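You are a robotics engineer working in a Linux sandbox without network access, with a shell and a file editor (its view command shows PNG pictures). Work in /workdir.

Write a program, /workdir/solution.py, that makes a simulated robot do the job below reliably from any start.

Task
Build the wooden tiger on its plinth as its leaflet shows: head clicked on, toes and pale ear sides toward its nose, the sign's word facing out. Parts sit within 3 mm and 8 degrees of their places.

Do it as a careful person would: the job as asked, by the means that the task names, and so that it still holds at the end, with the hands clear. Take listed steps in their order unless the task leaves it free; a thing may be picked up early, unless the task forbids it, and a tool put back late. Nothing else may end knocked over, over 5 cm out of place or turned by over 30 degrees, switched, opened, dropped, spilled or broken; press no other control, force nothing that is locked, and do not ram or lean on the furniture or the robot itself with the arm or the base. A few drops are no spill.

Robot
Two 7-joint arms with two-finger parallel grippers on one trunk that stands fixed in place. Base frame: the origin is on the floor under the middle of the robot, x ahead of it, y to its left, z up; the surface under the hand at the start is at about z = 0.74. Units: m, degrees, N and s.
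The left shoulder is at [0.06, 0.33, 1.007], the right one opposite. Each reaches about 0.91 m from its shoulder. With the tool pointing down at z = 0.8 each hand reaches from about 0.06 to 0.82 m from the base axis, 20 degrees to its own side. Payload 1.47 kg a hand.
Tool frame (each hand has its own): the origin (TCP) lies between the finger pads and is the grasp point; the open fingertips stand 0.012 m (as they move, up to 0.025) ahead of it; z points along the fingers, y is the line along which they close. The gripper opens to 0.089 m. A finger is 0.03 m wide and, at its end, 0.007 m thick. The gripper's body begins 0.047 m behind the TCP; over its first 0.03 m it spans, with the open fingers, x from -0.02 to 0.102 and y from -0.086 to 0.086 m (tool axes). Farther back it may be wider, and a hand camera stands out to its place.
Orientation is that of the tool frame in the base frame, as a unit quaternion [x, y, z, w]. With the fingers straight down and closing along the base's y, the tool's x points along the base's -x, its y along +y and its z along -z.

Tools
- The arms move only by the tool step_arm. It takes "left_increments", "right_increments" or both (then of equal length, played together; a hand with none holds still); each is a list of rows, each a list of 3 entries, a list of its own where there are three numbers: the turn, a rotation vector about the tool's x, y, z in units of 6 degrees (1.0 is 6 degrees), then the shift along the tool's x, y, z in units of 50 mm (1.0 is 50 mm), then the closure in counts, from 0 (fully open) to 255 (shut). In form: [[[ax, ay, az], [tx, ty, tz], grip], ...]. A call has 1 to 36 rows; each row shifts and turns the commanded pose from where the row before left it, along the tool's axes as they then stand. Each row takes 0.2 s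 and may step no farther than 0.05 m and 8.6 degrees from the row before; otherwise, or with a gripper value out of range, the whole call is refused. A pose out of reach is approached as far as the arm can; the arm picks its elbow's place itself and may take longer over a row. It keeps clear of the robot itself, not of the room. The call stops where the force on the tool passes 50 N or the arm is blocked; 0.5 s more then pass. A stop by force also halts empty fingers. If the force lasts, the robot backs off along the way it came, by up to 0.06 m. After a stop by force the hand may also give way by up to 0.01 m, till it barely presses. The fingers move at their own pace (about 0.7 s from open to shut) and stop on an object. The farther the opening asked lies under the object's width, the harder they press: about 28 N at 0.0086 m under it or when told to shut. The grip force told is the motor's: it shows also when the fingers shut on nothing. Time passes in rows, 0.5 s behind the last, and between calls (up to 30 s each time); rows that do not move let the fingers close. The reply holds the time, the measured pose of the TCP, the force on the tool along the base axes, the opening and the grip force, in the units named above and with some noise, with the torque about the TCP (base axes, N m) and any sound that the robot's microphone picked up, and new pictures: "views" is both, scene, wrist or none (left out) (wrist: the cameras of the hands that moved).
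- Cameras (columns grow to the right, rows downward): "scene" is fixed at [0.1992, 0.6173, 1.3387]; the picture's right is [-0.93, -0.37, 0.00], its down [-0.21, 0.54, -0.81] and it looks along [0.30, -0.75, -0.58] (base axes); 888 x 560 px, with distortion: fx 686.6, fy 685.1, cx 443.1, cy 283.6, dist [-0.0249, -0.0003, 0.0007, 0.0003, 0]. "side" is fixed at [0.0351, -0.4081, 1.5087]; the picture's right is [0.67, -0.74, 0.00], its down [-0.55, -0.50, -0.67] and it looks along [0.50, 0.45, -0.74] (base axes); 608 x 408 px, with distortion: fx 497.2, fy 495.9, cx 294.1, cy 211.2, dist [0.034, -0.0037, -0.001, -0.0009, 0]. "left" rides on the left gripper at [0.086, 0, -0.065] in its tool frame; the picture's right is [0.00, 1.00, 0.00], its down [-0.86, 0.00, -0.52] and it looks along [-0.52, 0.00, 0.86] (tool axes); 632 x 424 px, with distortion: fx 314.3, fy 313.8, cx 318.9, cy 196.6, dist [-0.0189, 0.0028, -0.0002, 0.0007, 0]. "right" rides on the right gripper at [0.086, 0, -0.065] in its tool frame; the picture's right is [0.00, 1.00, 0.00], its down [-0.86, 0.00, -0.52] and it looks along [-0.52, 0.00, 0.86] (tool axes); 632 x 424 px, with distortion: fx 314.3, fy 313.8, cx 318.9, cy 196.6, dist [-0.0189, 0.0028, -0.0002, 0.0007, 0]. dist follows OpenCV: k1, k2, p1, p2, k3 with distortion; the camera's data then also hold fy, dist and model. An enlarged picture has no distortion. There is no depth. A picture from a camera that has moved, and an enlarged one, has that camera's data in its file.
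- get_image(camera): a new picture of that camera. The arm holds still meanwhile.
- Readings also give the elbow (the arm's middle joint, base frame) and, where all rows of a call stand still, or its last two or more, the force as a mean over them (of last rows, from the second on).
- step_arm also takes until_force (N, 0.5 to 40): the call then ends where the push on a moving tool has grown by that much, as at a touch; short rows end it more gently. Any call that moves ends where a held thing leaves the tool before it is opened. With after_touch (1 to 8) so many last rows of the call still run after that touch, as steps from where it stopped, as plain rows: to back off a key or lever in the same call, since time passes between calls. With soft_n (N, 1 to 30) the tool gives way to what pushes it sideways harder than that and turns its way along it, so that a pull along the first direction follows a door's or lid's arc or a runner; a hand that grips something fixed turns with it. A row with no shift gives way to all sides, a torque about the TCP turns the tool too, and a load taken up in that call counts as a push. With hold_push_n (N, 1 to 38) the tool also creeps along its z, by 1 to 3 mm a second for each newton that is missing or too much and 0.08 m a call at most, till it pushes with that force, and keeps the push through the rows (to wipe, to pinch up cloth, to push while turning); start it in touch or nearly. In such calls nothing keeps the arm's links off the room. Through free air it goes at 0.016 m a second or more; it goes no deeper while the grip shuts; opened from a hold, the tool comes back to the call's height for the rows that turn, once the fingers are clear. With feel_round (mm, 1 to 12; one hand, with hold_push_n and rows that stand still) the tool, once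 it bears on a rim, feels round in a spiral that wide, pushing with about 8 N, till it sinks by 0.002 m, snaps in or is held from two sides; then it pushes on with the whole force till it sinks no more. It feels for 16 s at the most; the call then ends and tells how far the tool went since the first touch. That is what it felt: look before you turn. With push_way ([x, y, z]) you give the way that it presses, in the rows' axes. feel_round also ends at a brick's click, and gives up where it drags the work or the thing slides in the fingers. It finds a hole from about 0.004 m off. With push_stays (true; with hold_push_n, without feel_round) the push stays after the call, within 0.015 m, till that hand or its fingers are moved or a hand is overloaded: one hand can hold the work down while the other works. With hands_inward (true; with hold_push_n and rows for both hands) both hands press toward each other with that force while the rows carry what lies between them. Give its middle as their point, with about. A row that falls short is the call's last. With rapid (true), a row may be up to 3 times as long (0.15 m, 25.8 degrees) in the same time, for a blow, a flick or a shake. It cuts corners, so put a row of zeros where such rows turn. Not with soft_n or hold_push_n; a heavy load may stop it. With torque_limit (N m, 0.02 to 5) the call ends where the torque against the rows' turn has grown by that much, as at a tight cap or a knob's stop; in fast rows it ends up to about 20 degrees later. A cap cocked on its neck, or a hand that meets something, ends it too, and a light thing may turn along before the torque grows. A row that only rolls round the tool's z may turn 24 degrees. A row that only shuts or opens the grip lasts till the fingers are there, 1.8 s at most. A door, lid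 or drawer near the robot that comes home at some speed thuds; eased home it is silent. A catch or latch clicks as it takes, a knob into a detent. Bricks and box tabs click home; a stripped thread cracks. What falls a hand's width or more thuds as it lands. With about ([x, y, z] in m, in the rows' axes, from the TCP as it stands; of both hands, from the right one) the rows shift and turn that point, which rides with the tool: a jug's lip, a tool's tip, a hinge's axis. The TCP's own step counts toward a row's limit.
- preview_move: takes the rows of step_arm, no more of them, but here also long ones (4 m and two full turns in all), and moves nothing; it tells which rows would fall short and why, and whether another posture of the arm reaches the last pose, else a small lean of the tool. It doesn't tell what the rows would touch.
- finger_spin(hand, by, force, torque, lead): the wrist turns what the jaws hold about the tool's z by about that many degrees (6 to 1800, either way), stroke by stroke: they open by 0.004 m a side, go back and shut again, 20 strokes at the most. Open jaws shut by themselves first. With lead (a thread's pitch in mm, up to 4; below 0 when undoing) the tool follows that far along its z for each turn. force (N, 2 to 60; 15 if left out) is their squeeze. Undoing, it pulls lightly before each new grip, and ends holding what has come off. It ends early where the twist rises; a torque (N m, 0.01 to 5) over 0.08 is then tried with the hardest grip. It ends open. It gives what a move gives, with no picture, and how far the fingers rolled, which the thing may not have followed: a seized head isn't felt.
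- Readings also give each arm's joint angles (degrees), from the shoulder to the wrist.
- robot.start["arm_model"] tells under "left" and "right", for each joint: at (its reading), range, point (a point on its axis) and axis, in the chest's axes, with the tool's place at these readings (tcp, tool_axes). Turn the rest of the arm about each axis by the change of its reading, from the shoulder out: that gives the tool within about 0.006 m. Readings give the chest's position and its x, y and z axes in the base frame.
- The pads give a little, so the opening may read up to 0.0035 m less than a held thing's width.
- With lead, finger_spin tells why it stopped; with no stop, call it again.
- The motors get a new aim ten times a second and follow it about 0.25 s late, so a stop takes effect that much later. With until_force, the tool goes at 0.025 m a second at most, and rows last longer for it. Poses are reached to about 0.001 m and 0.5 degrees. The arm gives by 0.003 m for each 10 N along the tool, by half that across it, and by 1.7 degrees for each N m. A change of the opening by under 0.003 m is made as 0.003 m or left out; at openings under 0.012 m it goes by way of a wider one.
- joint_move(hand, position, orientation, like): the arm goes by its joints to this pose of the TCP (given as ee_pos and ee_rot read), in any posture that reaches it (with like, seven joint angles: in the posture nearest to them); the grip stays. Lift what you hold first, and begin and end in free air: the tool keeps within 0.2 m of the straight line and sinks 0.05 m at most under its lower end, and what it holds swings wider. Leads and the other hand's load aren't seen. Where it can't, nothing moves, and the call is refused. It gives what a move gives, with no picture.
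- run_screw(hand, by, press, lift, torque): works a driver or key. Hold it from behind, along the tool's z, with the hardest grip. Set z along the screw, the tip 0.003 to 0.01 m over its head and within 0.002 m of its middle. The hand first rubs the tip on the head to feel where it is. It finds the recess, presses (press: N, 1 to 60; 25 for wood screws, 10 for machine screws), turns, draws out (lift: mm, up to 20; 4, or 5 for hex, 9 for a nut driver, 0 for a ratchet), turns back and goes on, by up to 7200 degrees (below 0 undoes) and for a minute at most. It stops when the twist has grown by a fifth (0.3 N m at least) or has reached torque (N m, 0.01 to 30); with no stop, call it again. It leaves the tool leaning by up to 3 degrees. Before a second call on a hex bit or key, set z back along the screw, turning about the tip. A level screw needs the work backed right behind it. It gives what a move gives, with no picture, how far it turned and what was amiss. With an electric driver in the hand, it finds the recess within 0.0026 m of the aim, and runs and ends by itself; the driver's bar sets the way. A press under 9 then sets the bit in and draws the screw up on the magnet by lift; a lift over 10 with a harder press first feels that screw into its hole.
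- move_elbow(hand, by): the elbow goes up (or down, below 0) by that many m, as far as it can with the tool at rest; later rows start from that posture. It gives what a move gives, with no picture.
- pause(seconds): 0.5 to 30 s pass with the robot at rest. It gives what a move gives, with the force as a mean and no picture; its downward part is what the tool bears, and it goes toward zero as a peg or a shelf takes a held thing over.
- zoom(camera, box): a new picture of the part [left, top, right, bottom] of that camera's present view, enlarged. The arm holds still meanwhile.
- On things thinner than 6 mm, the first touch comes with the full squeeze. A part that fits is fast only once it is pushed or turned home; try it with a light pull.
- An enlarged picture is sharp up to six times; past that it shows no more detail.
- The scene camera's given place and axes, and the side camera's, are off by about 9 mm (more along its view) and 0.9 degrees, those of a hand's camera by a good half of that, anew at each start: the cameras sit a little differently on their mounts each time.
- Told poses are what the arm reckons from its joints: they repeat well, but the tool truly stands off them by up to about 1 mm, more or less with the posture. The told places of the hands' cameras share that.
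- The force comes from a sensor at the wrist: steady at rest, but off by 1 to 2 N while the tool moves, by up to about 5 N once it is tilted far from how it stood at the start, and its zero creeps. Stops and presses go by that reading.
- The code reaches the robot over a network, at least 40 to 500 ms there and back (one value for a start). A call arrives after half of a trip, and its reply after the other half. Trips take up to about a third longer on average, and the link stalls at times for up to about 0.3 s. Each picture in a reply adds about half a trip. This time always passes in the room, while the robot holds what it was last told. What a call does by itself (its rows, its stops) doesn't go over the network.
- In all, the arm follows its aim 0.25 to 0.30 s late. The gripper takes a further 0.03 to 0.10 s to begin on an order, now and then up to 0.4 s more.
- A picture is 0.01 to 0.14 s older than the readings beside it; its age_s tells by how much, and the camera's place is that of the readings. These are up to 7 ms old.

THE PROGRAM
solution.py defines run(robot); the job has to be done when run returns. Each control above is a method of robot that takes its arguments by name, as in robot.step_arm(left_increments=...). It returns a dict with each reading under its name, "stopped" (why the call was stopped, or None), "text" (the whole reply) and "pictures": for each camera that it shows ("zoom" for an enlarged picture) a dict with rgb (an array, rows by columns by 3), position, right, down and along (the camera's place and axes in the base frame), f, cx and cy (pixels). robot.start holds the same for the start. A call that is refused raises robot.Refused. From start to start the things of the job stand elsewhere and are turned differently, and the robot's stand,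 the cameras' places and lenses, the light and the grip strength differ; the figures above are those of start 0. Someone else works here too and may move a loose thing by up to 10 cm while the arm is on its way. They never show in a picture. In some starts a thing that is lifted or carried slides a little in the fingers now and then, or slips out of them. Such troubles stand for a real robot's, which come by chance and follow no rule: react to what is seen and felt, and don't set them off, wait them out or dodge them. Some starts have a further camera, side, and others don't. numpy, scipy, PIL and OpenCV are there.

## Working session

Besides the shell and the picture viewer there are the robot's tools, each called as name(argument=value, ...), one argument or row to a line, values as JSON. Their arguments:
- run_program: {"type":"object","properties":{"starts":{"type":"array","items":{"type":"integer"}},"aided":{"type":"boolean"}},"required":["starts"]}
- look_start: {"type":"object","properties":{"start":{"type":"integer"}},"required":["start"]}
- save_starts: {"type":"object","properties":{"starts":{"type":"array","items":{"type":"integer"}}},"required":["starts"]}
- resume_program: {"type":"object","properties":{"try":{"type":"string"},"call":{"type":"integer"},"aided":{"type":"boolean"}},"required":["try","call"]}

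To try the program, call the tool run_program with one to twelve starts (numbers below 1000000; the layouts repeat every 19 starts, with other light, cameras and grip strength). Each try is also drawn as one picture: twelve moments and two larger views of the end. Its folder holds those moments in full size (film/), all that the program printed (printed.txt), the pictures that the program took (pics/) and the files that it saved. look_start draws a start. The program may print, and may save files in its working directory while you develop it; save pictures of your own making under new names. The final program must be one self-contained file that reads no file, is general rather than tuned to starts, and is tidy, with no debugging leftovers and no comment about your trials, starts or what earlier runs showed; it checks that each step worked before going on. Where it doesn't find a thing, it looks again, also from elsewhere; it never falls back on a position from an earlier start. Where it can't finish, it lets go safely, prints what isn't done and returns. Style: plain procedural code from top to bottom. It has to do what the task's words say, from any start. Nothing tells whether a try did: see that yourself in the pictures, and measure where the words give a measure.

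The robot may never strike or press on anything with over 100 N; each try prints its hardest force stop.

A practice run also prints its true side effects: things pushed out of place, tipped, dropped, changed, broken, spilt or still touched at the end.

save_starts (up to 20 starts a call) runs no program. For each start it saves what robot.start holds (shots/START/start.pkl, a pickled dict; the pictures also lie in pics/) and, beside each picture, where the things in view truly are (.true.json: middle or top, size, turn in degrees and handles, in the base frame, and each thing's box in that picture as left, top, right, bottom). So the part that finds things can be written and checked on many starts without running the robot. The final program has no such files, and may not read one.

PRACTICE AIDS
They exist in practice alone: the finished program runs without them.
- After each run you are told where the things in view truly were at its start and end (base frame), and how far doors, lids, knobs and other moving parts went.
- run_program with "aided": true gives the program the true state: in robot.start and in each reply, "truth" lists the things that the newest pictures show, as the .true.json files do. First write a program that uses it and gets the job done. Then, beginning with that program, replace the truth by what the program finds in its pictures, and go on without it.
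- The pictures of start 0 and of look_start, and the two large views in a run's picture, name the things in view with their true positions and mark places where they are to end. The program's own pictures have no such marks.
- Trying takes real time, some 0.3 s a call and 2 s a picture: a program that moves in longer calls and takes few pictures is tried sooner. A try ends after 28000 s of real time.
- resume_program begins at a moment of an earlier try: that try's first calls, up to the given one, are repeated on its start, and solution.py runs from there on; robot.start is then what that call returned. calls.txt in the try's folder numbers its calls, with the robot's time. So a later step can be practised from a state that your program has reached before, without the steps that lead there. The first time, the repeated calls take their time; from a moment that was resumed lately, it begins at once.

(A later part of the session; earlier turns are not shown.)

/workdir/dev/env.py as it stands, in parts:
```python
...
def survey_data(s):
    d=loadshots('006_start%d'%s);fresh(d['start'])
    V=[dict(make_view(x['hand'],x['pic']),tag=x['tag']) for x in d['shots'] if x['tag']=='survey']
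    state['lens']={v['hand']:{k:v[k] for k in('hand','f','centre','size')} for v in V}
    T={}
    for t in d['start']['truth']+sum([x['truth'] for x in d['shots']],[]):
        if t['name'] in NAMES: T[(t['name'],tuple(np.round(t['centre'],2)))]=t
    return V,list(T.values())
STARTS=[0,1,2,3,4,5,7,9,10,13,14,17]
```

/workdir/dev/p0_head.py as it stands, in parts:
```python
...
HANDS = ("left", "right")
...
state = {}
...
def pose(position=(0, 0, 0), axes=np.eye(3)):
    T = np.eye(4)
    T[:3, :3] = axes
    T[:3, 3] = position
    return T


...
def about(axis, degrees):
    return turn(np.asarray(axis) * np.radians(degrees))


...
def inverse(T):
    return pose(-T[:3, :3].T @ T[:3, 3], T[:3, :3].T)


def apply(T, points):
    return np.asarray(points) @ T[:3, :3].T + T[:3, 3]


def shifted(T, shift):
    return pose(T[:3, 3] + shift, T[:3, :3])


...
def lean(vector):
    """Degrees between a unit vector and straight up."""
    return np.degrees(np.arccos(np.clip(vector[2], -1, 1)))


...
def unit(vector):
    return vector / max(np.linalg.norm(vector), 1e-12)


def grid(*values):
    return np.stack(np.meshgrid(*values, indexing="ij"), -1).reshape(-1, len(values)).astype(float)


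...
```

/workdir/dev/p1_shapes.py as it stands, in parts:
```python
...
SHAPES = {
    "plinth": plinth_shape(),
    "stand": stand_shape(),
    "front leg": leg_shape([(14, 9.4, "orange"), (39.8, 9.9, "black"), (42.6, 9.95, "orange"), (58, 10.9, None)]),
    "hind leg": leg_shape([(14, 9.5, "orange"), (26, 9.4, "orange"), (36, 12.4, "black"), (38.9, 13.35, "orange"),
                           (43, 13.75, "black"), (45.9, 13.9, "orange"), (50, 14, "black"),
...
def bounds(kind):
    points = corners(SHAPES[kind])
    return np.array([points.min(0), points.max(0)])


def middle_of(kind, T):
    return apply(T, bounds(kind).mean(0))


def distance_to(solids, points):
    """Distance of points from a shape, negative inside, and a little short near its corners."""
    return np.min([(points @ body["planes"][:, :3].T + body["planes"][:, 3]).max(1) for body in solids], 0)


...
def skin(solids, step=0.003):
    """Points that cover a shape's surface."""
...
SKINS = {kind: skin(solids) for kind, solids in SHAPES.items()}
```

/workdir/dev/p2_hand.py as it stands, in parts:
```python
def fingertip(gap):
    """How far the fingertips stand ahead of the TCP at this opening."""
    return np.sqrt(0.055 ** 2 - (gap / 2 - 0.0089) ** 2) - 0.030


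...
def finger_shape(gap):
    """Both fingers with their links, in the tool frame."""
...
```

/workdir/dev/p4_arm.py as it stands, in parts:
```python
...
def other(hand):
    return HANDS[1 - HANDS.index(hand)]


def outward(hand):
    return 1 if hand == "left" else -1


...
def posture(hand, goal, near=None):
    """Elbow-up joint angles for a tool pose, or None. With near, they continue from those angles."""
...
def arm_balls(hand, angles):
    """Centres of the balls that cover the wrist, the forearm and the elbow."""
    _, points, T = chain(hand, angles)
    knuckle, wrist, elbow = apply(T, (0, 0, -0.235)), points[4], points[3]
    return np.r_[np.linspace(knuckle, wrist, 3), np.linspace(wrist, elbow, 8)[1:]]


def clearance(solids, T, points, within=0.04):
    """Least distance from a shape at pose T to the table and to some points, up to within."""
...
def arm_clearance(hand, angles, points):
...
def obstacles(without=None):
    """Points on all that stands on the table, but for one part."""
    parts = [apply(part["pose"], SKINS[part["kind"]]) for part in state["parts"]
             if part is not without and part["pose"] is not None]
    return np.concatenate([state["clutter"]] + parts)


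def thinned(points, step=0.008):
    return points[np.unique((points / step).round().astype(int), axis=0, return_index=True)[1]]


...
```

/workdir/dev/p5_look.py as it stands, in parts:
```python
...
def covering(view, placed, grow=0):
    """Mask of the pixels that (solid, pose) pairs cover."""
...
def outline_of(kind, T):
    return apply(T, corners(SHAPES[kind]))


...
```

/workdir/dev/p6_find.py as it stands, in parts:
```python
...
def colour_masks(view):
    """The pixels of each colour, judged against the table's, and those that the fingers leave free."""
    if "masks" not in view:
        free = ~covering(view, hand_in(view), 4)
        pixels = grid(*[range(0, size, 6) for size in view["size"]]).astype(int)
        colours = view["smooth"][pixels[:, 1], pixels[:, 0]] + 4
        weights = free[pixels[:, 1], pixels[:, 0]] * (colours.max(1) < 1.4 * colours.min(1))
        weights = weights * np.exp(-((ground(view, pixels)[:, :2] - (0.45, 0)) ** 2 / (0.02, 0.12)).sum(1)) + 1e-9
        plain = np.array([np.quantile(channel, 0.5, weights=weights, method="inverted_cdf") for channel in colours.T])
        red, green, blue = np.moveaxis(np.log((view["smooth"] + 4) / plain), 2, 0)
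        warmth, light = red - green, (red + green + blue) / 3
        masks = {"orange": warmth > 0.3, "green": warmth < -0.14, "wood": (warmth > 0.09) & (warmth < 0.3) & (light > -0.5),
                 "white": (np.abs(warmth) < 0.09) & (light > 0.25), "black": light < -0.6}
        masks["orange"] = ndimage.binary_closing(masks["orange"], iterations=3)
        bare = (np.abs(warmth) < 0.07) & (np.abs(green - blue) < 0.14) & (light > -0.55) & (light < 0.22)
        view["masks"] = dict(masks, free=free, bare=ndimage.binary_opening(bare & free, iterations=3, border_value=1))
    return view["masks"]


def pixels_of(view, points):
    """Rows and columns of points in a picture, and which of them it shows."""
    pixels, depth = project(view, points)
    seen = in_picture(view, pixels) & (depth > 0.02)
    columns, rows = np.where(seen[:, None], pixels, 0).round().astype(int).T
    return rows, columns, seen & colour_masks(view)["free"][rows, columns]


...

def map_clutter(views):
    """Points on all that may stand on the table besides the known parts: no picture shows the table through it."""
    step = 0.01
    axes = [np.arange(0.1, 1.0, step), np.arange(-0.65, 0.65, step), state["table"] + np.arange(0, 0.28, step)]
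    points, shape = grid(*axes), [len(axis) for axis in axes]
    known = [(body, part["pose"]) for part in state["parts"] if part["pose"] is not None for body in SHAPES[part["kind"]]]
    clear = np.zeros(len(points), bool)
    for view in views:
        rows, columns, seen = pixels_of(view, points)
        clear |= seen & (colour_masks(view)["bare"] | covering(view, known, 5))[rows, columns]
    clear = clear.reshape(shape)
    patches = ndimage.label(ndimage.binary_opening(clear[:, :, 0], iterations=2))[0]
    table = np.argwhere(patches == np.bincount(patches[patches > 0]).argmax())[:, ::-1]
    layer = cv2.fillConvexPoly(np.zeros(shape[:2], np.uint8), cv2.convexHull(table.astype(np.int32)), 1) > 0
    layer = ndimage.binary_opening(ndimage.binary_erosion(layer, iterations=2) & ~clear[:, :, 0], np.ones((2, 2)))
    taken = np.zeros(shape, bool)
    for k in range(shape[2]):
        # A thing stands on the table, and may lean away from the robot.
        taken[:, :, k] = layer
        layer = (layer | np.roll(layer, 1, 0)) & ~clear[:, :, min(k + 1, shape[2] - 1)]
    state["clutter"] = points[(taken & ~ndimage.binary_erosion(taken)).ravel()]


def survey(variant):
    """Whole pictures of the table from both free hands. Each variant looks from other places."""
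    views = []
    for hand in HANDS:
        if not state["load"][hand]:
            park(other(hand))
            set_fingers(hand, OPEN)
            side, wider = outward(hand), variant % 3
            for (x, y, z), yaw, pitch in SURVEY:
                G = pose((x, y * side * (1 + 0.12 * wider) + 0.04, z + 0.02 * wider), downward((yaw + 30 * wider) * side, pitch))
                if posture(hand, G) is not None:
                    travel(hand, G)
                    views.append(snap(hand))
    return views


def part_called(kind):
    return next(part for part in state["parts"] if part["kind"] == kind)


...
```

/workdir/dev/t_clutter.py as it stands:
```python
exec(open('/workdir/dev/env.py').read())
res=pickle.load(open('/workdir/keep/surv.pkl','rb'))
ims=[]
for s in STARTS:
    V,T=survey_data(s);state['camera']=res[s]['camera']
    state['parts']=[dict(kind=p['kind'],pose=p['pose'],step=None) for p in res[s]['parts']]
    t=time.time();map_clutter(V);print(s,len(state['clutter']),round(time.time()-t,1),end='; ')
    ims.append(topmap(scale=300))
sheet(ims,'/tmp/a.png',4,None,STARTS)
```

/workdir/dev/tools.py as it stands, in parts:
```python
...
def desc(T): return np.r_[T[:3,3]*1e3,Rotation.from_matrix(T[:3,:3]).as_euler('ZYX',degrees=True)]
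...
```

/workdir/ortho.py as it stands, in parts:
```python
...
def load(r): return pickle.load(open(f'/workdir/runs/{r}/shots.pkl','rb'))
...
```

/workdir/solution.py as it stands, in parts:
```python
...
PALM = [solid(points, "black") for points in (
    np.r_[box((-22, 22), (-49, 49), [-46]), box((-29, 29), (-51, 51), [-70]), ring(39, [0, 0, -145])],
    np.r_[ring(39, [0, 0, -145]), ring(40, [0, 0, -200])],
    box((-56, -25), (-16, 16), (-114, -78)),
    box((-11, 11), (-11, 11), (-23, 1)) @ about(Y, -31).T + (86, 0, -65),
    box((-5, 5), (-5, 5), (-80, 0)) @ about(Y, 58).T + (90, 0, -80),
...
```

View /tmp/a.png

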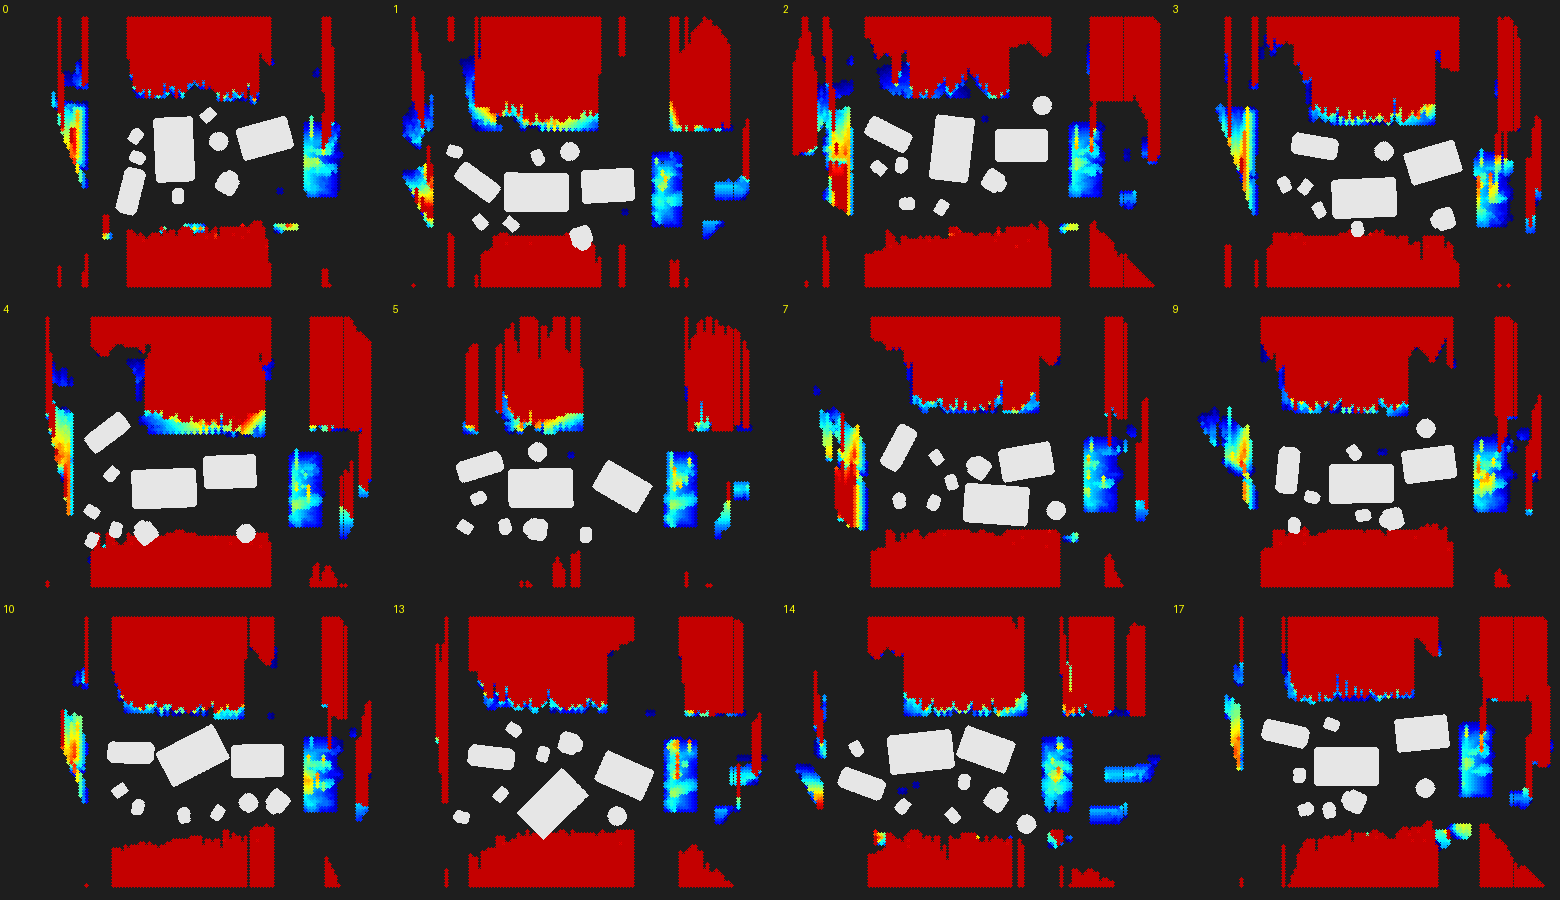

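```bash
cd /workdir; python - <<'EOF'
f='dev/p6_find.py'
s=open(f).read()
a=s.index('def map_clutter');b=s.index('def survey(')
s=s[:a]+'''def map_clutter(views):
    """Points on all that may stand on the table besides the known parts: no picture shows the table through it."""
    step = 0.01
    axes = [np.arange(0.1, 1.0, step), np.arange(-0.65, 0.65, step), state["table"] + np.arange(0, 0.28, step)]
    points, shape = grid(*axes), [len(axis) for axis in axes]
    known = [(body, part["pose"]) for part in state["parts"] if part["pose"] is not None for body in SHAPES[part["kind"]]]
    clear, count = np.zeros((2, len(points)), int)
    for view in views:
        rows, columns, seen = pixels_of(view, points)
        clear += seen & (colour_masks(view)["bare"] | covering(view, known, 9))[rows, columns]
        count += seen
    surely = (clear >= np.maximum(0.7 * count, 2)).reshape(shape)[:, :, 0]
    patches = ndimage.label(ndimage.binary_opening(surely, iterations=2))[0]
    outline = cv2.convexHull(np.argwhere(patches == np.bincount(patches[patches > 0]).argmax())[:, ::-1].astype(np.int32))
    unknown = (clear == 0).reshape(shape)
    pieces = ndimage.label(ndimage.binary_opening(unknown[:, :, 0], np.ones((2, 2))))[0]
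    table = cv2.fillConvexPoly(np.zeros(shape[:2], np.uint8), outline, 1) > 0
    layer = (pieces > 0) & ndimage.binary_dilation(table, np.ones((7, 1)) * (np.arange(7) >= 3)[:, None], 2)
    leaflets = ndimage.binary_opening(layer, np.ones((1, 15)))
    upright, taken = layer & ~leaflets, np.zeros(shape, bool)
    for k in range(shape[2]):
        # What is wide is a leaflet, which leans away from the robot.
        upright &= unknown[:, :, k]
        taken[:, :, k] = upright | ndimage.shift(leaflets, (k // 2, 0), order=0) & unknown[:, :, k]
    state["clutter"] = points[(taken & ~ndimage.binary_erosion(taken)).ravel()]


'''+s[b:]
s=s.replace('''        view["masks"] = dict(masks, free=free, bare=ndimage.binary_opening(bare & free, iterations=3, border_value=1))''','''        view["masks"] = dict(masks, free=free, bare=ndimage.binary_erosion(bare | ~free, iterations=4, border_value=1))''')
open(f,'w').write(s)
EOF
python dev/t_clutter.py
```

```text
0 6653 0.2; 1 7619 0.3; 2 10176 0.2; 3 8097 0.2; 4 5893 0.2; 5 6544 0.2; 7 7698 0.2; 9 4333 0.2; 10 6983 0.3; 13 7530 0.2; 14 6404 0.2; 17 7258 0.2; 
```

View /tmp/a.png

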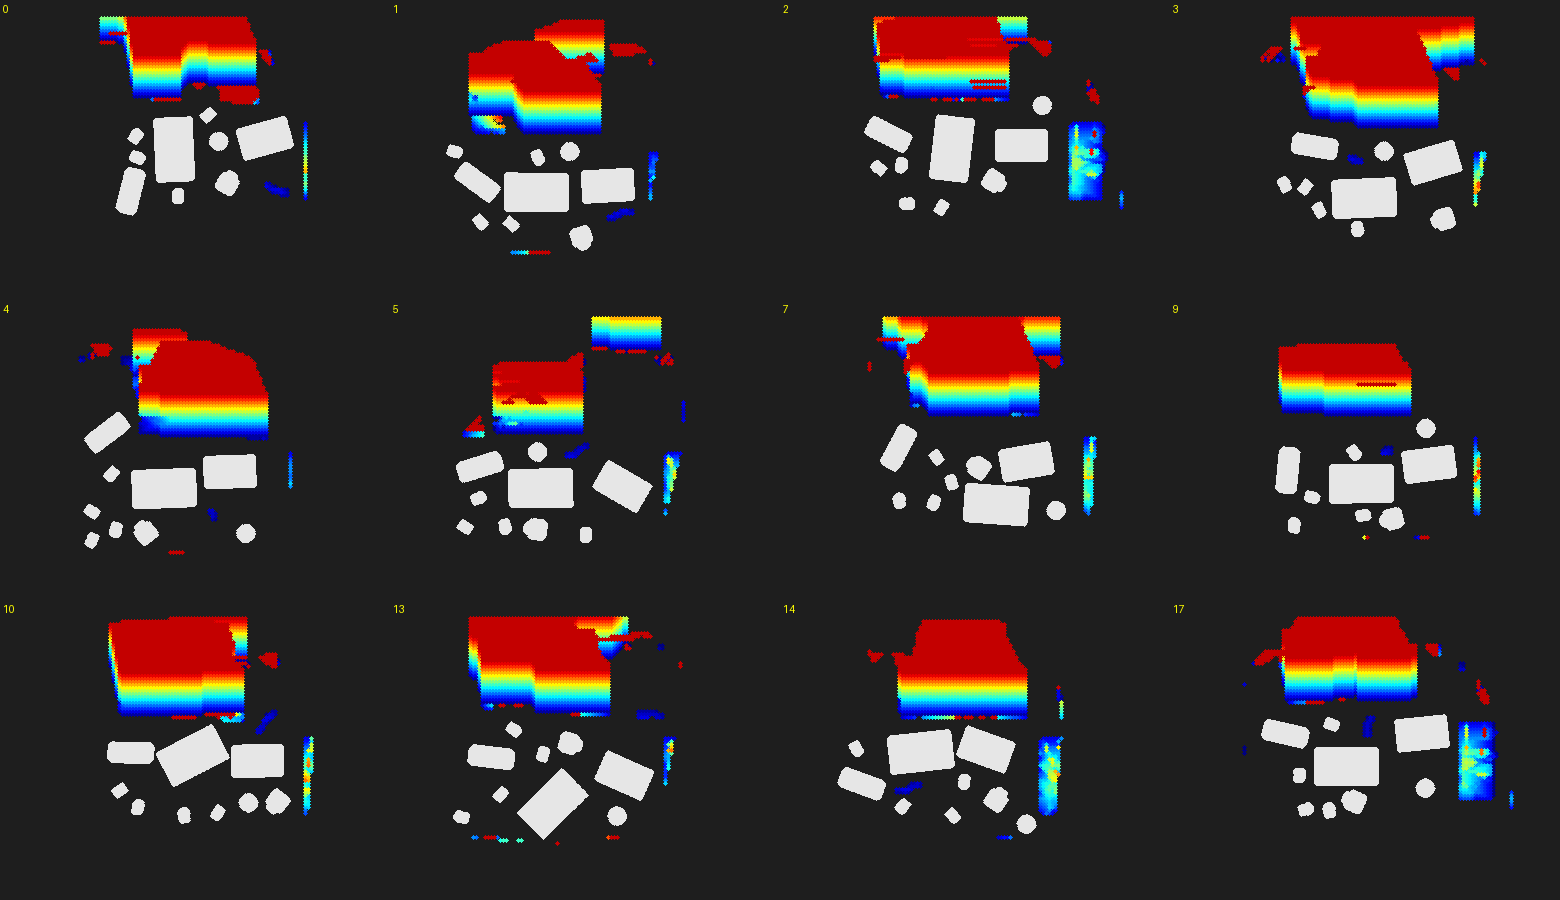

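```bash
cd /workdir; python - <<'EOF'
f='dev/p6_find.py'
s=open(f).read()
a=s.index('def map_clutter');b=s.index('def survey(')
s=s[:a]+'''def map_clutter(views):
    """Points on what stands about besides the known parts: coloured things, and leaflets that lean away."""
    axes = [np.arange(0.1, 1.0, 0.01), np.arange(-0.65, 0.65, 0.01), state["table"] + np.arange(0, 0.28, 0.01)]
    points, shape = grid(*axes), [len(axis) for axis in axes]
    known = [(body, part["pose"]) for part in state["parts"] if part["pose"] is not None for body in SHAPES[part["kind"]]]
    clear, coloured, count = np.zeros((3, *shape), int)
    for view in views:
        rows, columns, seen = (values.reshape(shape) for values in pixels_of(view, points))
        masks, explained = colour_masks(view), covering(view, known, 9)
        clear += seen & (masks["bare"] | explained)[rows, columns]
        coloured += seen & (masks["coloured"] & ~explained)[rows, columns]
        count += seen
    taken = (coloured >= np.maximum(0.8 * count, 2)) & (clear == 0)
    taken = ndimage.binary_propagation(taken & (np.arange(shape[2]) == 0), np.ones((3, 3, 3)), taken)
    patches = ndimage.label(ndimage.binary_opening((clear >= np.maximum(0.7 * count, 2))[:, :, 0], iterations=2))[0]
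    table = patches == np.bincount(patches[patches > 0], minlength=1).argmax()
    hidden = np.maximum.accumulate(table, 0) & (clear[:, :, 0] == 0)
    leaflets = ndimage.binary_dilation(ndimage.binary_opening(hidden, np.ones((8, 14))), iterations=4, mask=hidden)
    for k in range(shape[2]):
        taken[k // 2:, :, k] |= leaflets[:shape[0] - k // 2] & (clear[k // 2:, :, k] == 0)
    state["clutter"] = points[(taken & ~ndimage.binary_erosion(taken)).ravel()]


'''+s[b:]
s=s.replace('''        view["masks"] = dict(masks, free=free, bare=ndimage.binary_erosion(bare | ~free, iterations=4, border_value=1))''','''        view["masks"] = dict(masks, free=free, coloured=ndimage.binary_dilation(np.maximum(red, green) - blue > 0.22, iterations=5),
                             bare=ndimage.binary_erosion(bare | ~free, iterations=4, border_value=1))''')
open(f,'w').write(s)
EOF
python dev/t_clutter.py
```

```text
0 7639 0.3; 1 11010 0.2; 2 8508 0.2; 3 11171 0.2; 4 10387 0.2; 5 12515 0.2; 7 9545 0.2; 9 10029 0.3; 10 9539 0.2; 13 9239 0.2; 14 9439 0.2; 17 8534 0.2; 
```

View /tmp/a.png

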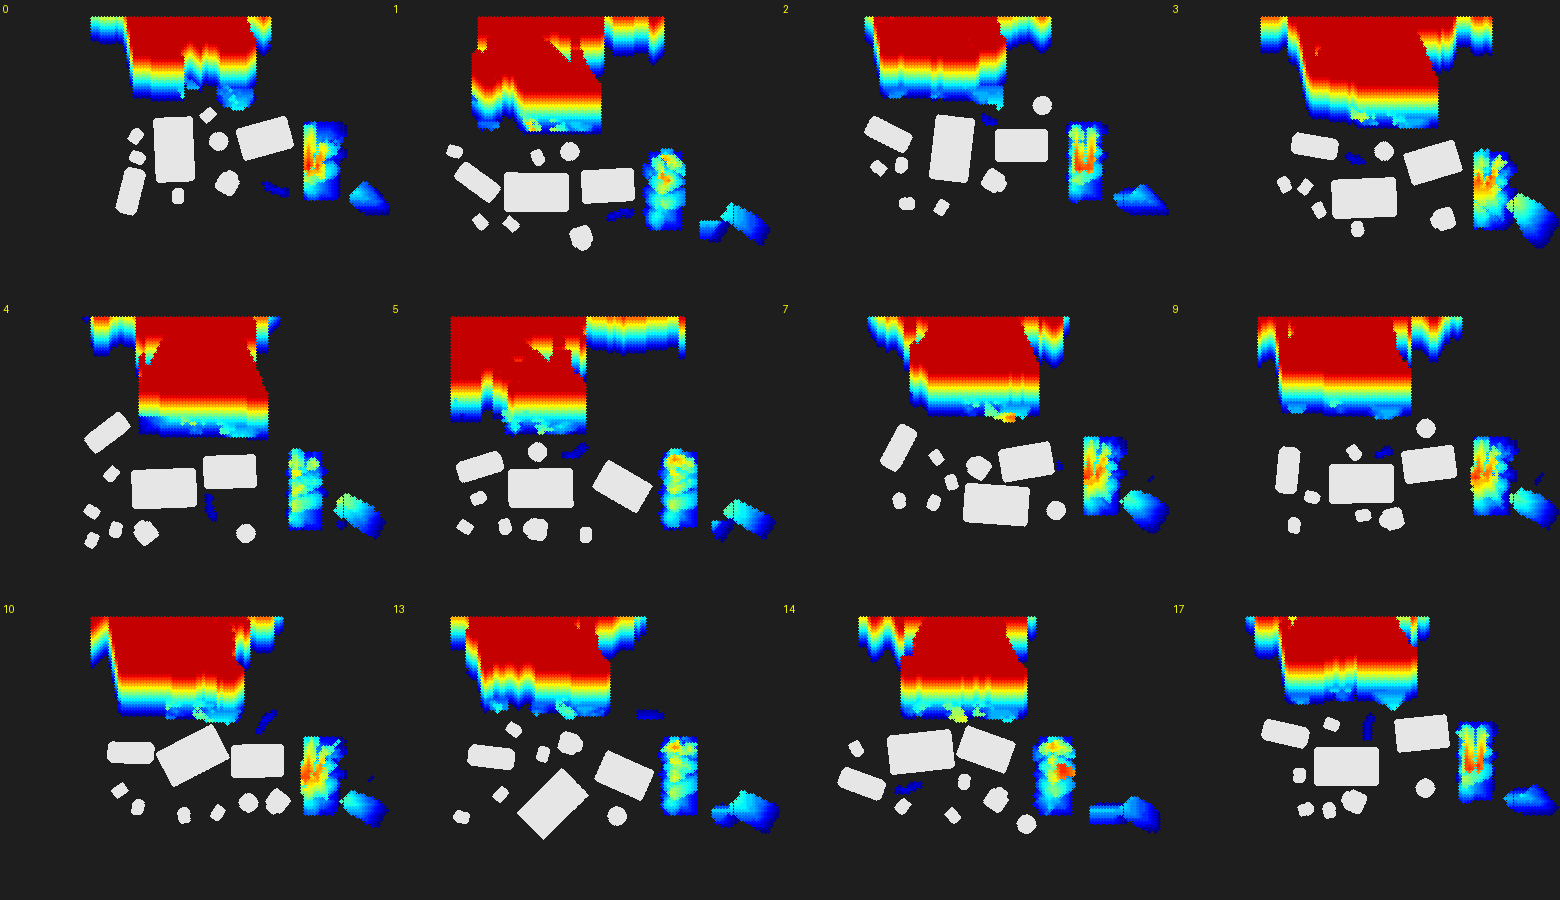

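```bash
cd /workdir; python - <<'EOF'
f='dev/p6_find.py'
s=open(f).read()
s=s.replace('''    for k in range(shape[2]):
        taken[k // 2:, :, k] |= leaflets[:shape[0] - k // 2] & (clear[k // 2:, :, k] == 0)''','''    leaflets = ndimage.binary_closing(leaflets, np.ones((1, 15)))
    for k in range(shape[2]):
        taken[k // 2:, :, k] |= leaflets[:shape[0] - k // 2]''')
open(f,'w').write(s)
EOF
cat > dev/p7_plan.py <<'EOF'


# ---------------------------------------------------------------- choosing grasps

# Where the pads may pinch a part: the middle (mm), the lines along which they may close,
# the width there (mm) and a cost for being second choice.
ROUND = [about(Z, angle) @ X for angle in range(0, 180, 15)]
PINCHES = {
    "front leg": [((6, 0, 52), ROUND, 21.6, 0), ((6, 0, 22), ROUND, 19.4, 2), ((0, 0, 8), [Y], 24, 1.5)],
    "hind leg": [((6, 0, 49), ROUND, 28, 0), ((0, 0, 8), [Y], 24, 1.5), ((0, 0, 8), [X], 36, 1.5)],
    "body": [((x, 0, z), [Y], 56, abs(x) / 25 + (z < 30)) for x in (-24, -12, 0, 12, 24) for z in (15, 35)]
            + [((x, y, 26), [Z], 52, abs(x) / 25) for x in (0, 24, 40) for y in (-10, 10)],
    "ruff": [((0, 0, 7.4), ROUND, 48.8, 0)] + [(14 * about(Z, angle) @ X + (0, 0, 7.4), [Z], 14.8, 1) for angle in range(0, 360, 30)],
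    "head": [((0, 0, z), [Y], 56, cost) for z, cost in ((29, 0), (36, 0.5), (12, 1))]
            + [((6, y, 23), [Z], 46, 0.5) for y in (-12, 12)] + [((0, y, 33), [X], 50, 1.5) for y in (-12, 0, 12)],
    "ear": [((0, 0, 27), [X], 7.8, 0), ((0, 0, 22.6), [Y], 22.6, 1), ((0, 0, 5), [Y], 10, 1), ((0, 0, 17), [Z], 33.9, 1.5)],
    "tail": [((0, 0, 15), ROUND, 15.9, 0), ((17, 0, 69), [Y], 12, 0), ((20, 0, 79), [X], 12, 1.5)],
    "sign": [((0, 0, 27), [X], 70, 0), ((0, 0, 17), [X], 70, 1)] + [((x, 0, 24), [Y], 6, 0.5) for x in (-20, 0, 20)]
            + [((x, 0, 17), [Z], 34, 0.5) for x in (-20, 0, 20)],
}
SPREAD = 0.014     # how much wider than a part the fingers open
STAND_OFF = 0.075  # how far from a grasp the hand stops to look


@functools.cache
def grasps(kind):
    """The ways to pinch a part, each with the tool's pose in the part's frame, the width and a cost."""
    found = []
    for centre, lines, width, cost in PINCHES[kind]:
        for line, flip, angle in itertools.product(lines, (1, -1), range(0, 360, 15)):
            along = about(line, angle) @ (X if line[2] else Z)
            axes = np.c_[np.cross(flip * line, along), flip * line, along]
            for (depth, shallow), side in itertools.product(((13, 0), (8, 0.2), (4.5, 0.4)), (0, -8, 8)):
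                origin = np.array(centre) / 1000 + axes @ (side / 1000, 0, depth / 1000 - fingertip(width / 1000))
                found.append({"tool": pose(origin, axes), "width": width / 1000, "cost": cost + shallow + abs(side) / 16})
    return found


def opening_for(grasp):
    return min(grasp["width"] + SPREAD, OPEN)


def fits(kind, grasp):
    """Whether the hand closes on a part only where it is meant to."""
    if "fits" not in grasp:
        points = apply(inverse(grasp["tool"]), SKINS[kind])
        grasp["fits"] = (distance_to(finger_shape(grasp["width"]), points).min() > -0.0006
                         and distance_to(PALM, points).min() > 0.006)
    return grasp["fits"]


def slant(grasp, T):
    return lean(-T[:3, :3] @ grasp["tool"][:3, 2])


def crowding(kind, grasp, T, way, points):
    """Cost of how near the hand comes to things at a grasp and on its way out; infinite if it is too near."""
    if not fits(kind, grasp):
        return np.inf
    G, own = T @ grasp["tool"], apply(T, SKINS[kind])
    fingers, palm = clearance(finger_shape(grasp["width"]), G, points, 0.01), 0.03
    if fingers < 0.0012:
        return np.inf
    points = np.r_[points, own]
    for back in (0, 0.012, 0.035, STAND_OFF):
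        fingers = min(fingers, clearance(finger_shape(opening_for(grasp)), shifted(G, way * back), points, 0.01))
        palm = min(palm, clearance(PALM, shifted(G, way * back), points, 0.03))
        if fingers < 0.0012 or palm < 0.004:
            return np.inf
    return 3 * max(0, 1 - fingers / 0.005) ** 2 + 4 * (1 - palm / 0.03) ** 2


def strain(hand, G, way, points):
    """Cost of the arm's posture at a tool pose and backed off from it; infinite if it is out of reach."""
    angles = posture(hand, G)
    if angles is None or posture(hand, shifted(G, way * (STAND_OFF + 0.03)), angles) is None:
        return np.inf
    room = arm_clearance(hand, angles, points)
    cramped = max(0, angles[3] - 155) / 20 + max(0, 70 - angles[3]) / 30 + max(0, abs(angles[6]) - 150) / 20
    return np.inf if room < 0.005 else max(0, 1 - room / 0.04) + cramped + abs(angles[2]) / 60


def cheapest(options, further, count=1):
    """The best of some (cost, option) pairs once a further cost, which is slow to work out, is added."""
    best = []
    for cost, option in sorted(options, key=lambda pair: pair[0]):
        if len(best) == count and cost >= best[-1][0]:
            break
        cost += further(option)
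        if cost < np.inf:
            best = sorted(best + [(cost, option)], key=lambda pair: pair[0])[:count]
    return best


def station(kind, T, without):
    """A function that gives the cost of a hand's grasp on a part that rests at T."""
    points = obstacles(without)
    near = points[np.linalg.norm(points - middle_of(kind, T), axis=1) < 0.3]
    far, known = thinned(points, 0.02), {}

    def cost(hand, grasp):
        if id(grasp) not in known:
            known[id(grasp)] = crowding(kind, grasp, T, Z, near)
        return known[id(grasp)] + (known[id(grasp)] < np.inf and strain(hand, T @ grasp["tool"], Z, far))
    return cost


def upright_grasps(kind, T, hands):
    """(cost, (hand, grasp)) pairs for the grasps that come from above on a part at T."""
    return [(grasp["cost"] + (angle / 25) ** 1.5 + 0.1 * (T[1, 3] * outward(hand) < 0), (hand, grasp))
            for grasp in grasps(kind) if (angle := slant(grasp, T)) < 48 for hand in hands]


def passing_cost(kind, given, taken):
    """Cost of two hands holding a part at once, of the one coming and of the other going."""
    aloft, cost = pose(Z), 0.0
    for moving, staying in ((taken, given), (given, taken)):
        if "skin" not in staying:
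            staying["skin"] = apply(aloft @ staying["tool"], skin(finger_shape(staying["width"]) + PALM, 0.004))
        cost += crowding(kind, moving, aloft, -moving["tool"][:3, 2], staying["skin"])
        if cost == np.inf:
            break
    return cost


def meeting(kind, giver, given, taken):
    """The best (cost, pose) at which a part can pass from one hand to the other, or None."""
    first, second = given["tool"][:3], taken["tool"][:3]
    across = unit(first[:, 2] - second[:, 2])
    along = first[:, 2] + second[:, 2] - 0.1 * (first[:, 0] + second[:, 0])
    along = unit(along - across * (along @ across) + 1e-6 * np.cross(across, first[:, 1] + first[:, 0]))
    level = np.c_[-Z, -outward(giver) * Y, np.cross(Z, outward(giver) * Y)] @ np.c_[along, across, np.cross(along, across)].T
    points, options = thinned(obstacles(), 0.012), []
    for x, y, z, yaw, tilt in grid((0.36, 0.46), (-0.12, 0, 0.12), (0.1, 0.17, 0.27), (-25, 0, 25), (-70, -35, 0, 30)):
        R = about(Z, yaw) @ about(Y, tilt) @ level
        T = pose((x, y, state["table"] + z) - R @ bounds(kind).mean(0), R)
        options.append((abs(y) * 2 + z * 3 + abs(yaw) / 80 + abs(tilt) / 100, T))

    def further(T):
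        cost, balls = 0.0, []
        for hand, grasp in ((giver, given), (other(giver), taken)):
            G = T @ grasp["tool"]
            solids = PALM + finger_shape(opening_for(grasp))
            if min(clearance(solids, shifted(G, -back * G[:3, 2]), points) for back in (0, STAND_OFF)) < 0.035:
                return np.inf
            cost += strain(hand, G, -G[:3, 2], points)
            if cost == np.inf:
                return cost
            balls.append(arm_balls(hand, posture(hand, G)))
        return cost if cKDTree(balls[0]).query(balls[1])[0].min() > 0.16 else np.inf
    return next(iter(cheapest(options, further)), None)


def plan_passing(kind, givers, goal):
    """The best way to bring a part to its goal by way of the other hand, from (cost, (hand, grasp)) pairs.

    Gives the cost, the giving hand, its grasp, the other hand's grasp and the pose where they meet, or None.
    """
    at_goal, options = station(kind, goal, None), []
    for hand in {hand for _, (hand, _) in givers}:
        takers = cheapest(upright_grasps(kind, goal, [other(hand)]), lambda option: at_goal(*option), 40)
        options += [(cost + more, (hand, given, taken)) for cost, (giver, given) in givers for more, (_, taken) in takers
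                    if giver == hand and given["tool"][:3, 2] @ taken["tool"][:3, 2] < 0.4]
    plans = []
    for cost, (hand, given, taken) in cheapest(options, lambda option: passing_cost(kind, *option[1:]), 4):
        place = meeting(kind, hand, given, taken)
        if place:
            plans.append((cost + place[0], hand, given, taken, place[1]))
    return min(plans, key=lambda plan: plan[0], default=None)


def plan_transfer(part, goal):
    """The cost, the hand and the grasp with which a part is best taken to its goal, and whether it changes hands."""
    kind, T = part["kind"], part["pose"]
    at_rest, at_goal = station(kind, T, part), station(kind, goal, part)
    options = upright_grasps(kind, T, HANDS)
    direct = [(cost + (slant(option[1], goal) / 25) ** 1.5, option) for cost, option in options
              if slant(option[1], T) < 40 and slant(option[1], goal) < 48]

    def further(option):
        cost = at_goal(*option)
        return cost + (cost < np.inf and at_rest(*option))
    plans = [(cost, *option, False) for cost, option in cheapest(direct, further)]
    if not plans or plans[0][0] > 9:
        givers = [pair for hand in HANDS for pair in cheapest(upright_grasps(kind, T, [hand]), lambda option: at_rest(*option), 40)]
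        passing = plan_passing(kind, givers, goal)
        if passing:
            plans.append((passing[0] + 4, *passing[1:3], True))
    return min(plans, key=lambda plan: plan[0], default=None)
EOF
cat > dev/p8_build.py <<'EOF'


# ---------------------------------------------------------------- building

# The leaflet's steps: the part, what it goes onto, its place there (mm) and how far it sinks in (mm).
STEPS = [
    ("front leg", "plinth", (-56.2, 32, 15), 6),
    ("front leg", "plinth", (-56.2, -2.1, 15), 6),
    ("hind leg", "plinth", (40, 32, 15), 6),
    ("hind leg", "plinth", (40, -2.1, 15), 6),
    ("body", "plinth", (-2.1, 15, 73), 11),
    ("ruff", "body", (-48, 0, 52), 27),
    ("head", "body", (-48, 0, 66.8), 12.2),
    ("ear", "head", (4, 15.5, 35), 11),
    ("ear", "head", (4, -15.5, 35), 11),
    ("tail", "body", (54.3, 0, 40), 12),
    ("sign", "plinth", (0, -40.2, 9), 12),
]


def goal_of(step):
    _, host, place, _ = STEPS[step]
    return part_called(host)["pose"] @ pose(np.array(place) / 1000)
EOF
cat > dev/t_plan.py <<'EOF'
exec(open('/workdir/dev/env.py').read())
res=pickle.load(open('/workdir/keep/surv.pkl','rb'))
for s in [int(a) for a in sys.argv[1:]] or STARTS:
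    V,T=survey_data(s);state['camera']=res[s]['camera']
    state['parts']=[dict(kind=p['kind'],pose=p['pose'],step=None) for p in res[s]['parts']]
    old=pickle.load(open('/tmp/found%d.pkl'%s,'rb'))[0]
    state['parts'].append(dict([p for p in old['parts'] if p['kind']=='tail'][0],step=None))
    map_clutter(V);o=[];t0=time.time()
    for i,(kind,*_) in enumerate(STEPS):
        goal=goal_of(i);best=None
        for p in state['parts']:
            if p['kind']==kind and p['step'] is None:
                t=time.time();pl=plan_transfer(p,goal);t=time.time()-t
                if best is None or pl and (best[0] is None or pl[0]<best[0][0]): best=(pl,p,t)
        pl,p,t=best
        o.append('%s:'%kind[:2]+('NONE' if pl is None else '%.1f%s%s%s'%(pl[0],pl[1][0],'*'*pl[3],'/%d'%slant(pl[2],p['pose']) if slant(pl[2],p['pose'])>6 else ''))+('(%ds)'%t if t>2 else ''))
        p['pose'],p['step']=goal,i
    print(s,'%ds'%(time.time()-t0),' '.join(o),flush=True)
EOF
ls /tmp/found*.pkl | wc -l; export OMP_NUM_THREADS=1 OPENBLAS_NUM_THREADS=1; (timeout 500 python dev/t_plan.py 0 1 2 3 4 5 > /tmp/o1 2>&1 &  timeout 500 python dev/t_plan.py 7 9 10 13 14 17 > /tmp/o2 2>&1; wait); cat /tmp/o1 /tmp/o2
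```

```text
12
0 14s fr:0.0l fr:0.3r hi:0.0l hi:0.0l bo:0.4l ru:NONE(2s) he:0.1l ea:1.9r ea:2.1l/14 ta:NONE si:4.8r/14
1 22s fr:0.0l fr:0.1r hi:0.0l hi:1.1l(3s) bo:0.4l ru:2.3l he:0.0l ea:0.3l ea:0.3r ta:8.6r*/6(2s) si:3.3r/14
2 7s fr:0.0l fr:0.1l hi:0.0l hi:0.0l bo:0.4l ru:2.3r he:0.1l ea:0.5l ea:1.2r/15 ta:NONE si:3.4l/14
3 7s fr:0.0l fr:0.0l hi:0.0l hi:0.0l bo:0.4l ru:2.5l he:0.7r ea:0.3r ea:0.4r ta:NONE si:3.6l/15
4 15s fr:0.5l(2s) fr:0.6r(2s) hi:0.0l hi:0.1r bo:0.4l ru:1.6l he:0.1r ea:0.2r ea:0.4l ta:NONE si:3.3r/14
5 31s fr:0.0r fr:1.6l/15(8s) hi:0.1l hi:0.1r bo:0.4l ru:NONE he:0.1r ea:0.3l ea:0.3r ta:8.0r*/6(2s) si:3.3r/14
7 8s fr:0.0l fr:0.0l hi:0.0l hi:0.1l bo:0.4l ru:2.0l he:0.0r ea:0.3l ea:0.6l ta:NONE si:3.7r/14
9 7s fr:0.0l fr:0.0l hi:0.0l hi:0.1r bo:0.4l ru:NONE he:0.0r ea:0.2r ea:0.3r ta:NONE si:3.4l/14
10 9s fr:0.0l fr:0.0r hi:0.0l hi:0.0l bo:0.4l ru:1.5r he:0.2r ea:1.0r ea:1.1l ta:5.9r*/6(2s) si:4.3l/15
13 8s fr:0.0l fr:0.1l hi:0.0l hi:0.6l bo:0.4l ru:2.2r he:0.0l ea:0.2r ea:0.3r ta:NONE si:3.4l/15
14 10s fr:0.0l fr:0.0l hi:0.0l hi:0.2r bo:0.4l ru:2.3l he:0.1l ea:1.5l ea:2.3l/14 ta:NONE si:3.3r/14
17 8s fr:0.0l fr:0.0l hi:0.0l hi:0.1r bo:0.4l ru:2.0r he:0.0l ea:0.2r ea:1.7l/14 ta:NONE si:3.8l/14
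```

```bash
cd /workdir; python - <<'EOF'
def sub(f,a,b,n=1):
    s=open(f).read(); assert a in s,(f,a); open(f,'w').write(s.replace(a,b) if n==0 else s.replace(a,b,n))
sub('dev/p7_plan.py','''    points = obstacles(without)
    near =''','''    points, T = obstacles(without), shifted(T, max(0, state["table"] - outline_of(kind, T)[:, 2].min()) * Z)
    near =''')
EOF
cat > /tmp/t.py <<'EOF'
exec(open('/workdir/dev/env.py').read())
res=pickle.load(open('/workdir/keep/surv.pkl','rb'))
for s in (0,2,3,4,9):
    V,T=survey_data(s);state['camera']=res[s]['camera'];state['table']=res[s]['table']
    state['parts']=[dict(kind=p['kind'],pose=p['pose'],step=None) for p in res[s]['parts']]
    old=pickle.load(open('/tmp/found%d.pkl'%s,'rb'))[0]
    tail=dict([p for p in old['parts'] if p['kind']=='tail'][0],step=None);state['parts'].append(tail)
    map_clutter(V)
    for i,(kind,*_) in enumerate(STEPS[:9]):
        p=[p for p in state['parts'] if p['kind']==kind and p['step'] is None][0];p['pose'],p['step']=goal_of(i),i
    goal=goal_of(9);at=station('tail',tail['pose'],tail);ag=station('tail',goal,None)
    gv=[pair for hand in HANDS for pair in cheapest(upright_grasps('tail', tail['pose'], [hand]), lambda option: at(*option), 40)]
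    tk=cheapest(upright_grasps('tail', goal, ['left']), lambda option: ag(*option), 40)
    print(s,len(gv),len(tk))
    if s==0:
        for c,(h,g) in gv[:12]+tk[:12]: print(round(c,2),h,g['width'],g['tool'][:3,3]*1e3,g['tool'][:3,2],g['tool'][:3,0])
    opts=[(c+m,(h,g,t)) for c,(h,g) in gv for m,(_,t) in tk if g["tool"][:3, 2] @ t["tool"][:3, 2] < 0.4]
    b=cheapest(opts, lambda option: passing_cost('tail', *option[1:]), 4)
    for c,(h,g,t) in b:
        m=meeting('tail',h,g,t);print('  ',round(c,2),h,g['tool'][:3,3]*1e3,g['tool'][:3,0],t['tool'][:3,3]*1e3,t['tool'][:3,2],m and (round(m[0],2),desc(m[1])))
EOF
python /tmp/t.py
```

```text
0 22 40
2.4 left 0.0159 [ 5.3  19.79  7.  ] [-0.26 -0.97 -0.  ] [-0. -0.  1.]
2.4 left 0.0159 [ 5.3  19.79  7.  ] [-0.26 -0.97 -0.  ] [ 0.  0. -1.]
2.41 left 0.0159 [ 5.3  19.79 15.  ] [-0.26 -0.97 -0.  ] [-0. -0.  1.]
2.41 left 0.0159 [ 5.3  19.79 15.  ] [-0.26 -0.97 -0.  ] [ 0.  0. -1.]
2.5 left 0.0159 [ 5.66 21.12 17.42] [-0.25 -0.93  0.26] [0.07 0.25 0.97]
2.51 left 0.0159 [ 5.66 21.12 17.42] [-0.25 -0.93  0.26] [-0.07 -0.25 -0.97]
3.54 left 0.0159 [ 5.3  19.79 23.  ] [-0.26 -0.97 -0.  ] [-0. -0.  1.]
3.54 left 0.0159 [ 5.3  19.79 23.  ] [-0.26 -0.97 -0.  ] [ 0.  0. -1.]
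3.87 left 0.0159 [ 5.63 21.01 11.68] [-0.22 -0.84  0.5 ] [0.13 0.48 0.87]
4.26 left 0.0159 [ 5.63 21.01 11.68] [-0.22 -0.84  0.5 ] [-0.13 -0.48 -0.87]
1.59 right 0.0159 [ 5.3  19.79 15.  ] [-0.26 -0.97 -0.  ] [-0. -0.  1.]
1.59 right 0.0159 [ 5.3  19.79 15.  ] [-0.26 -0.97 -0.  ] [ 0.  0. -1.]
0.0 left 0.012 [17.    0.   80.92] [ 0.  0. -1.] [ 1. -0.  0.]
0.0 left 0.012 [17.    0.   80.92] [ 0.  0. -1.] [-1.  0. -0.]
0.2 left 0.012 [17.    0.   85.92] [ 0.  0. -1.] [ 1. -0.  0.]
0.2 left 0.012 [17.    0.   85.92] [ 0.  0. -1.] [-1.  0. -0.]
0.4 left 0.012 [17.    0.   89.42] [ 0.  0. -1.] [ 1. -0.  0.]
0.4 left 0.012 [17.    0.   89.42] [ 0.  0. -1.] [-1.  0. -0.]
0.47 left 0.012 [20.09  0.   80.52] [-0.26  0.   -0.97] [-0.97  0.    0.26]
0.47 left 0.012 [20.09  0.   80.52] [-0.26  0.   -0.97] [ 0.97  0.   -0.26]
0.5 left 0.012 [13.91  0.   80.52] [ 0.26  0.   -0.97] [ 0.97 -0.    0.26]
0.5 left 0.012 [ 9.    0.   80.92] [ 0.  0. -1.] [ 1. -0.  0.]
0.5 left 0.012 [25.    0.   80.92] [ 0.  0. -1.] [ 1. -0.  0.]
0.5 left 0.012 [ 9.    0.   80.92] [ 0.  0. -1.] [-1.  0. -0.]
   1.59 right [ 5.3  19.79 15.  ] [ 0.  0. -1.] [17.    0.   80.92] [ 0.  0. -1.] (np.float64(0.89), array([353.57,  91.04, 804.74, 165.9 , -14.53,  43.23]))
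   1.59 right [ 5.3  19.79 15.  ] [ 0.  0. -1.] [17.    0.   80.92] [ 0.  0. -1.] (np.float64(0.39), array([ 371.04,  -28.97,  806.  , -169.39,   -6.45,   44.79]))
   1.64 right [ 5.3  19.79  7.  ] [ 0.  0. -1.] [17.    0.   80.92] [ 0.  0. -1.] (np.float64(0.91), array([353.57,  91.04, 804.74, 165.9 , -14.53,  43.23]))
   1.64 right [ 5.3  19.79  7.  ] [ 0.  0. -1.] [17.    0.   80.92] [ 0.  0. -1.] (np.float64(0.39), array([ 371.04,  -28.97,  806.  , -169.39,   -6.45,   44.79]))
2 0 40
3 10 40
   2.02 left [ 5.3  19.79  7.  ] [ 0.  0. -1.] [17.    0.   80.92] [ 0.  0. -1.] (np.float64(1.16), array([437.75,  21.59, 977.06,  35.61,  -6.45,  44.79]))
   2.02 left [ 5.3  19.79  7.  ] [ 0.  0. -1.] [17.    0.   80.92] [ 0.  0. -1.] (np.float64(1.06), array([453.59, 148.97, 975.81,  10.9 , -14.53,  43.23]))
   2.13 left [ 5.3  19.79 15.  ] [ 0.  0. -1.] [17.    0.   80.92] [ 0.  0. -1.] (np.float64(1.16), array([437.75,  21.59, 977.06,  35.61,  -6.45,  44.79]))
   2.13 left [ 5.3  19.79 15.  ] [ 0.  0. -1.] [17.    0.   80.92] [ 0.  0. -1.] (np.float64(0.83), array([453.59,  28.97, 975.81,  10.9 , -14.53,  43.23]))
4 0 40
9 12 40
   3.64 right [ 5.3  19.79  7.  ] [ 0.  0. -1.] [17.    0.   80.92] [ 0.  0. -1.] (np.float64(1.11), array([ 449.15,  -28.97,  976.68, -165.3 ,  -43.83,   35.7 ]))
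   3.64 right [ 5.3  19.79  7.  ] [ 0.  0. -1.] [17.    0.   80.92] [ 0.  0. -1.] (np.float64(0.82), array([ 471.04,  -28.97,  976.75, -169.39,   -6.45,   44.79]))
   3.73 left [ 5.3  19.79  7.  ] [ 0.  0. -1.] [17.    0.   80.92] [ 0.  0. -1.] (np.float64(0.83), array([453.59,  28.97, 975.49,  10.9 , -14.53,  43.23]))
   3.73 left [ 5.3  19.79  7.  ] [ 0.  0. -1.] [17.    0.   80.92] [ 0.  0. -1.] (np.float64(0.78), array([348.96, -91.03, 876.75,  10.61,  -6.45,  44.79]))
```

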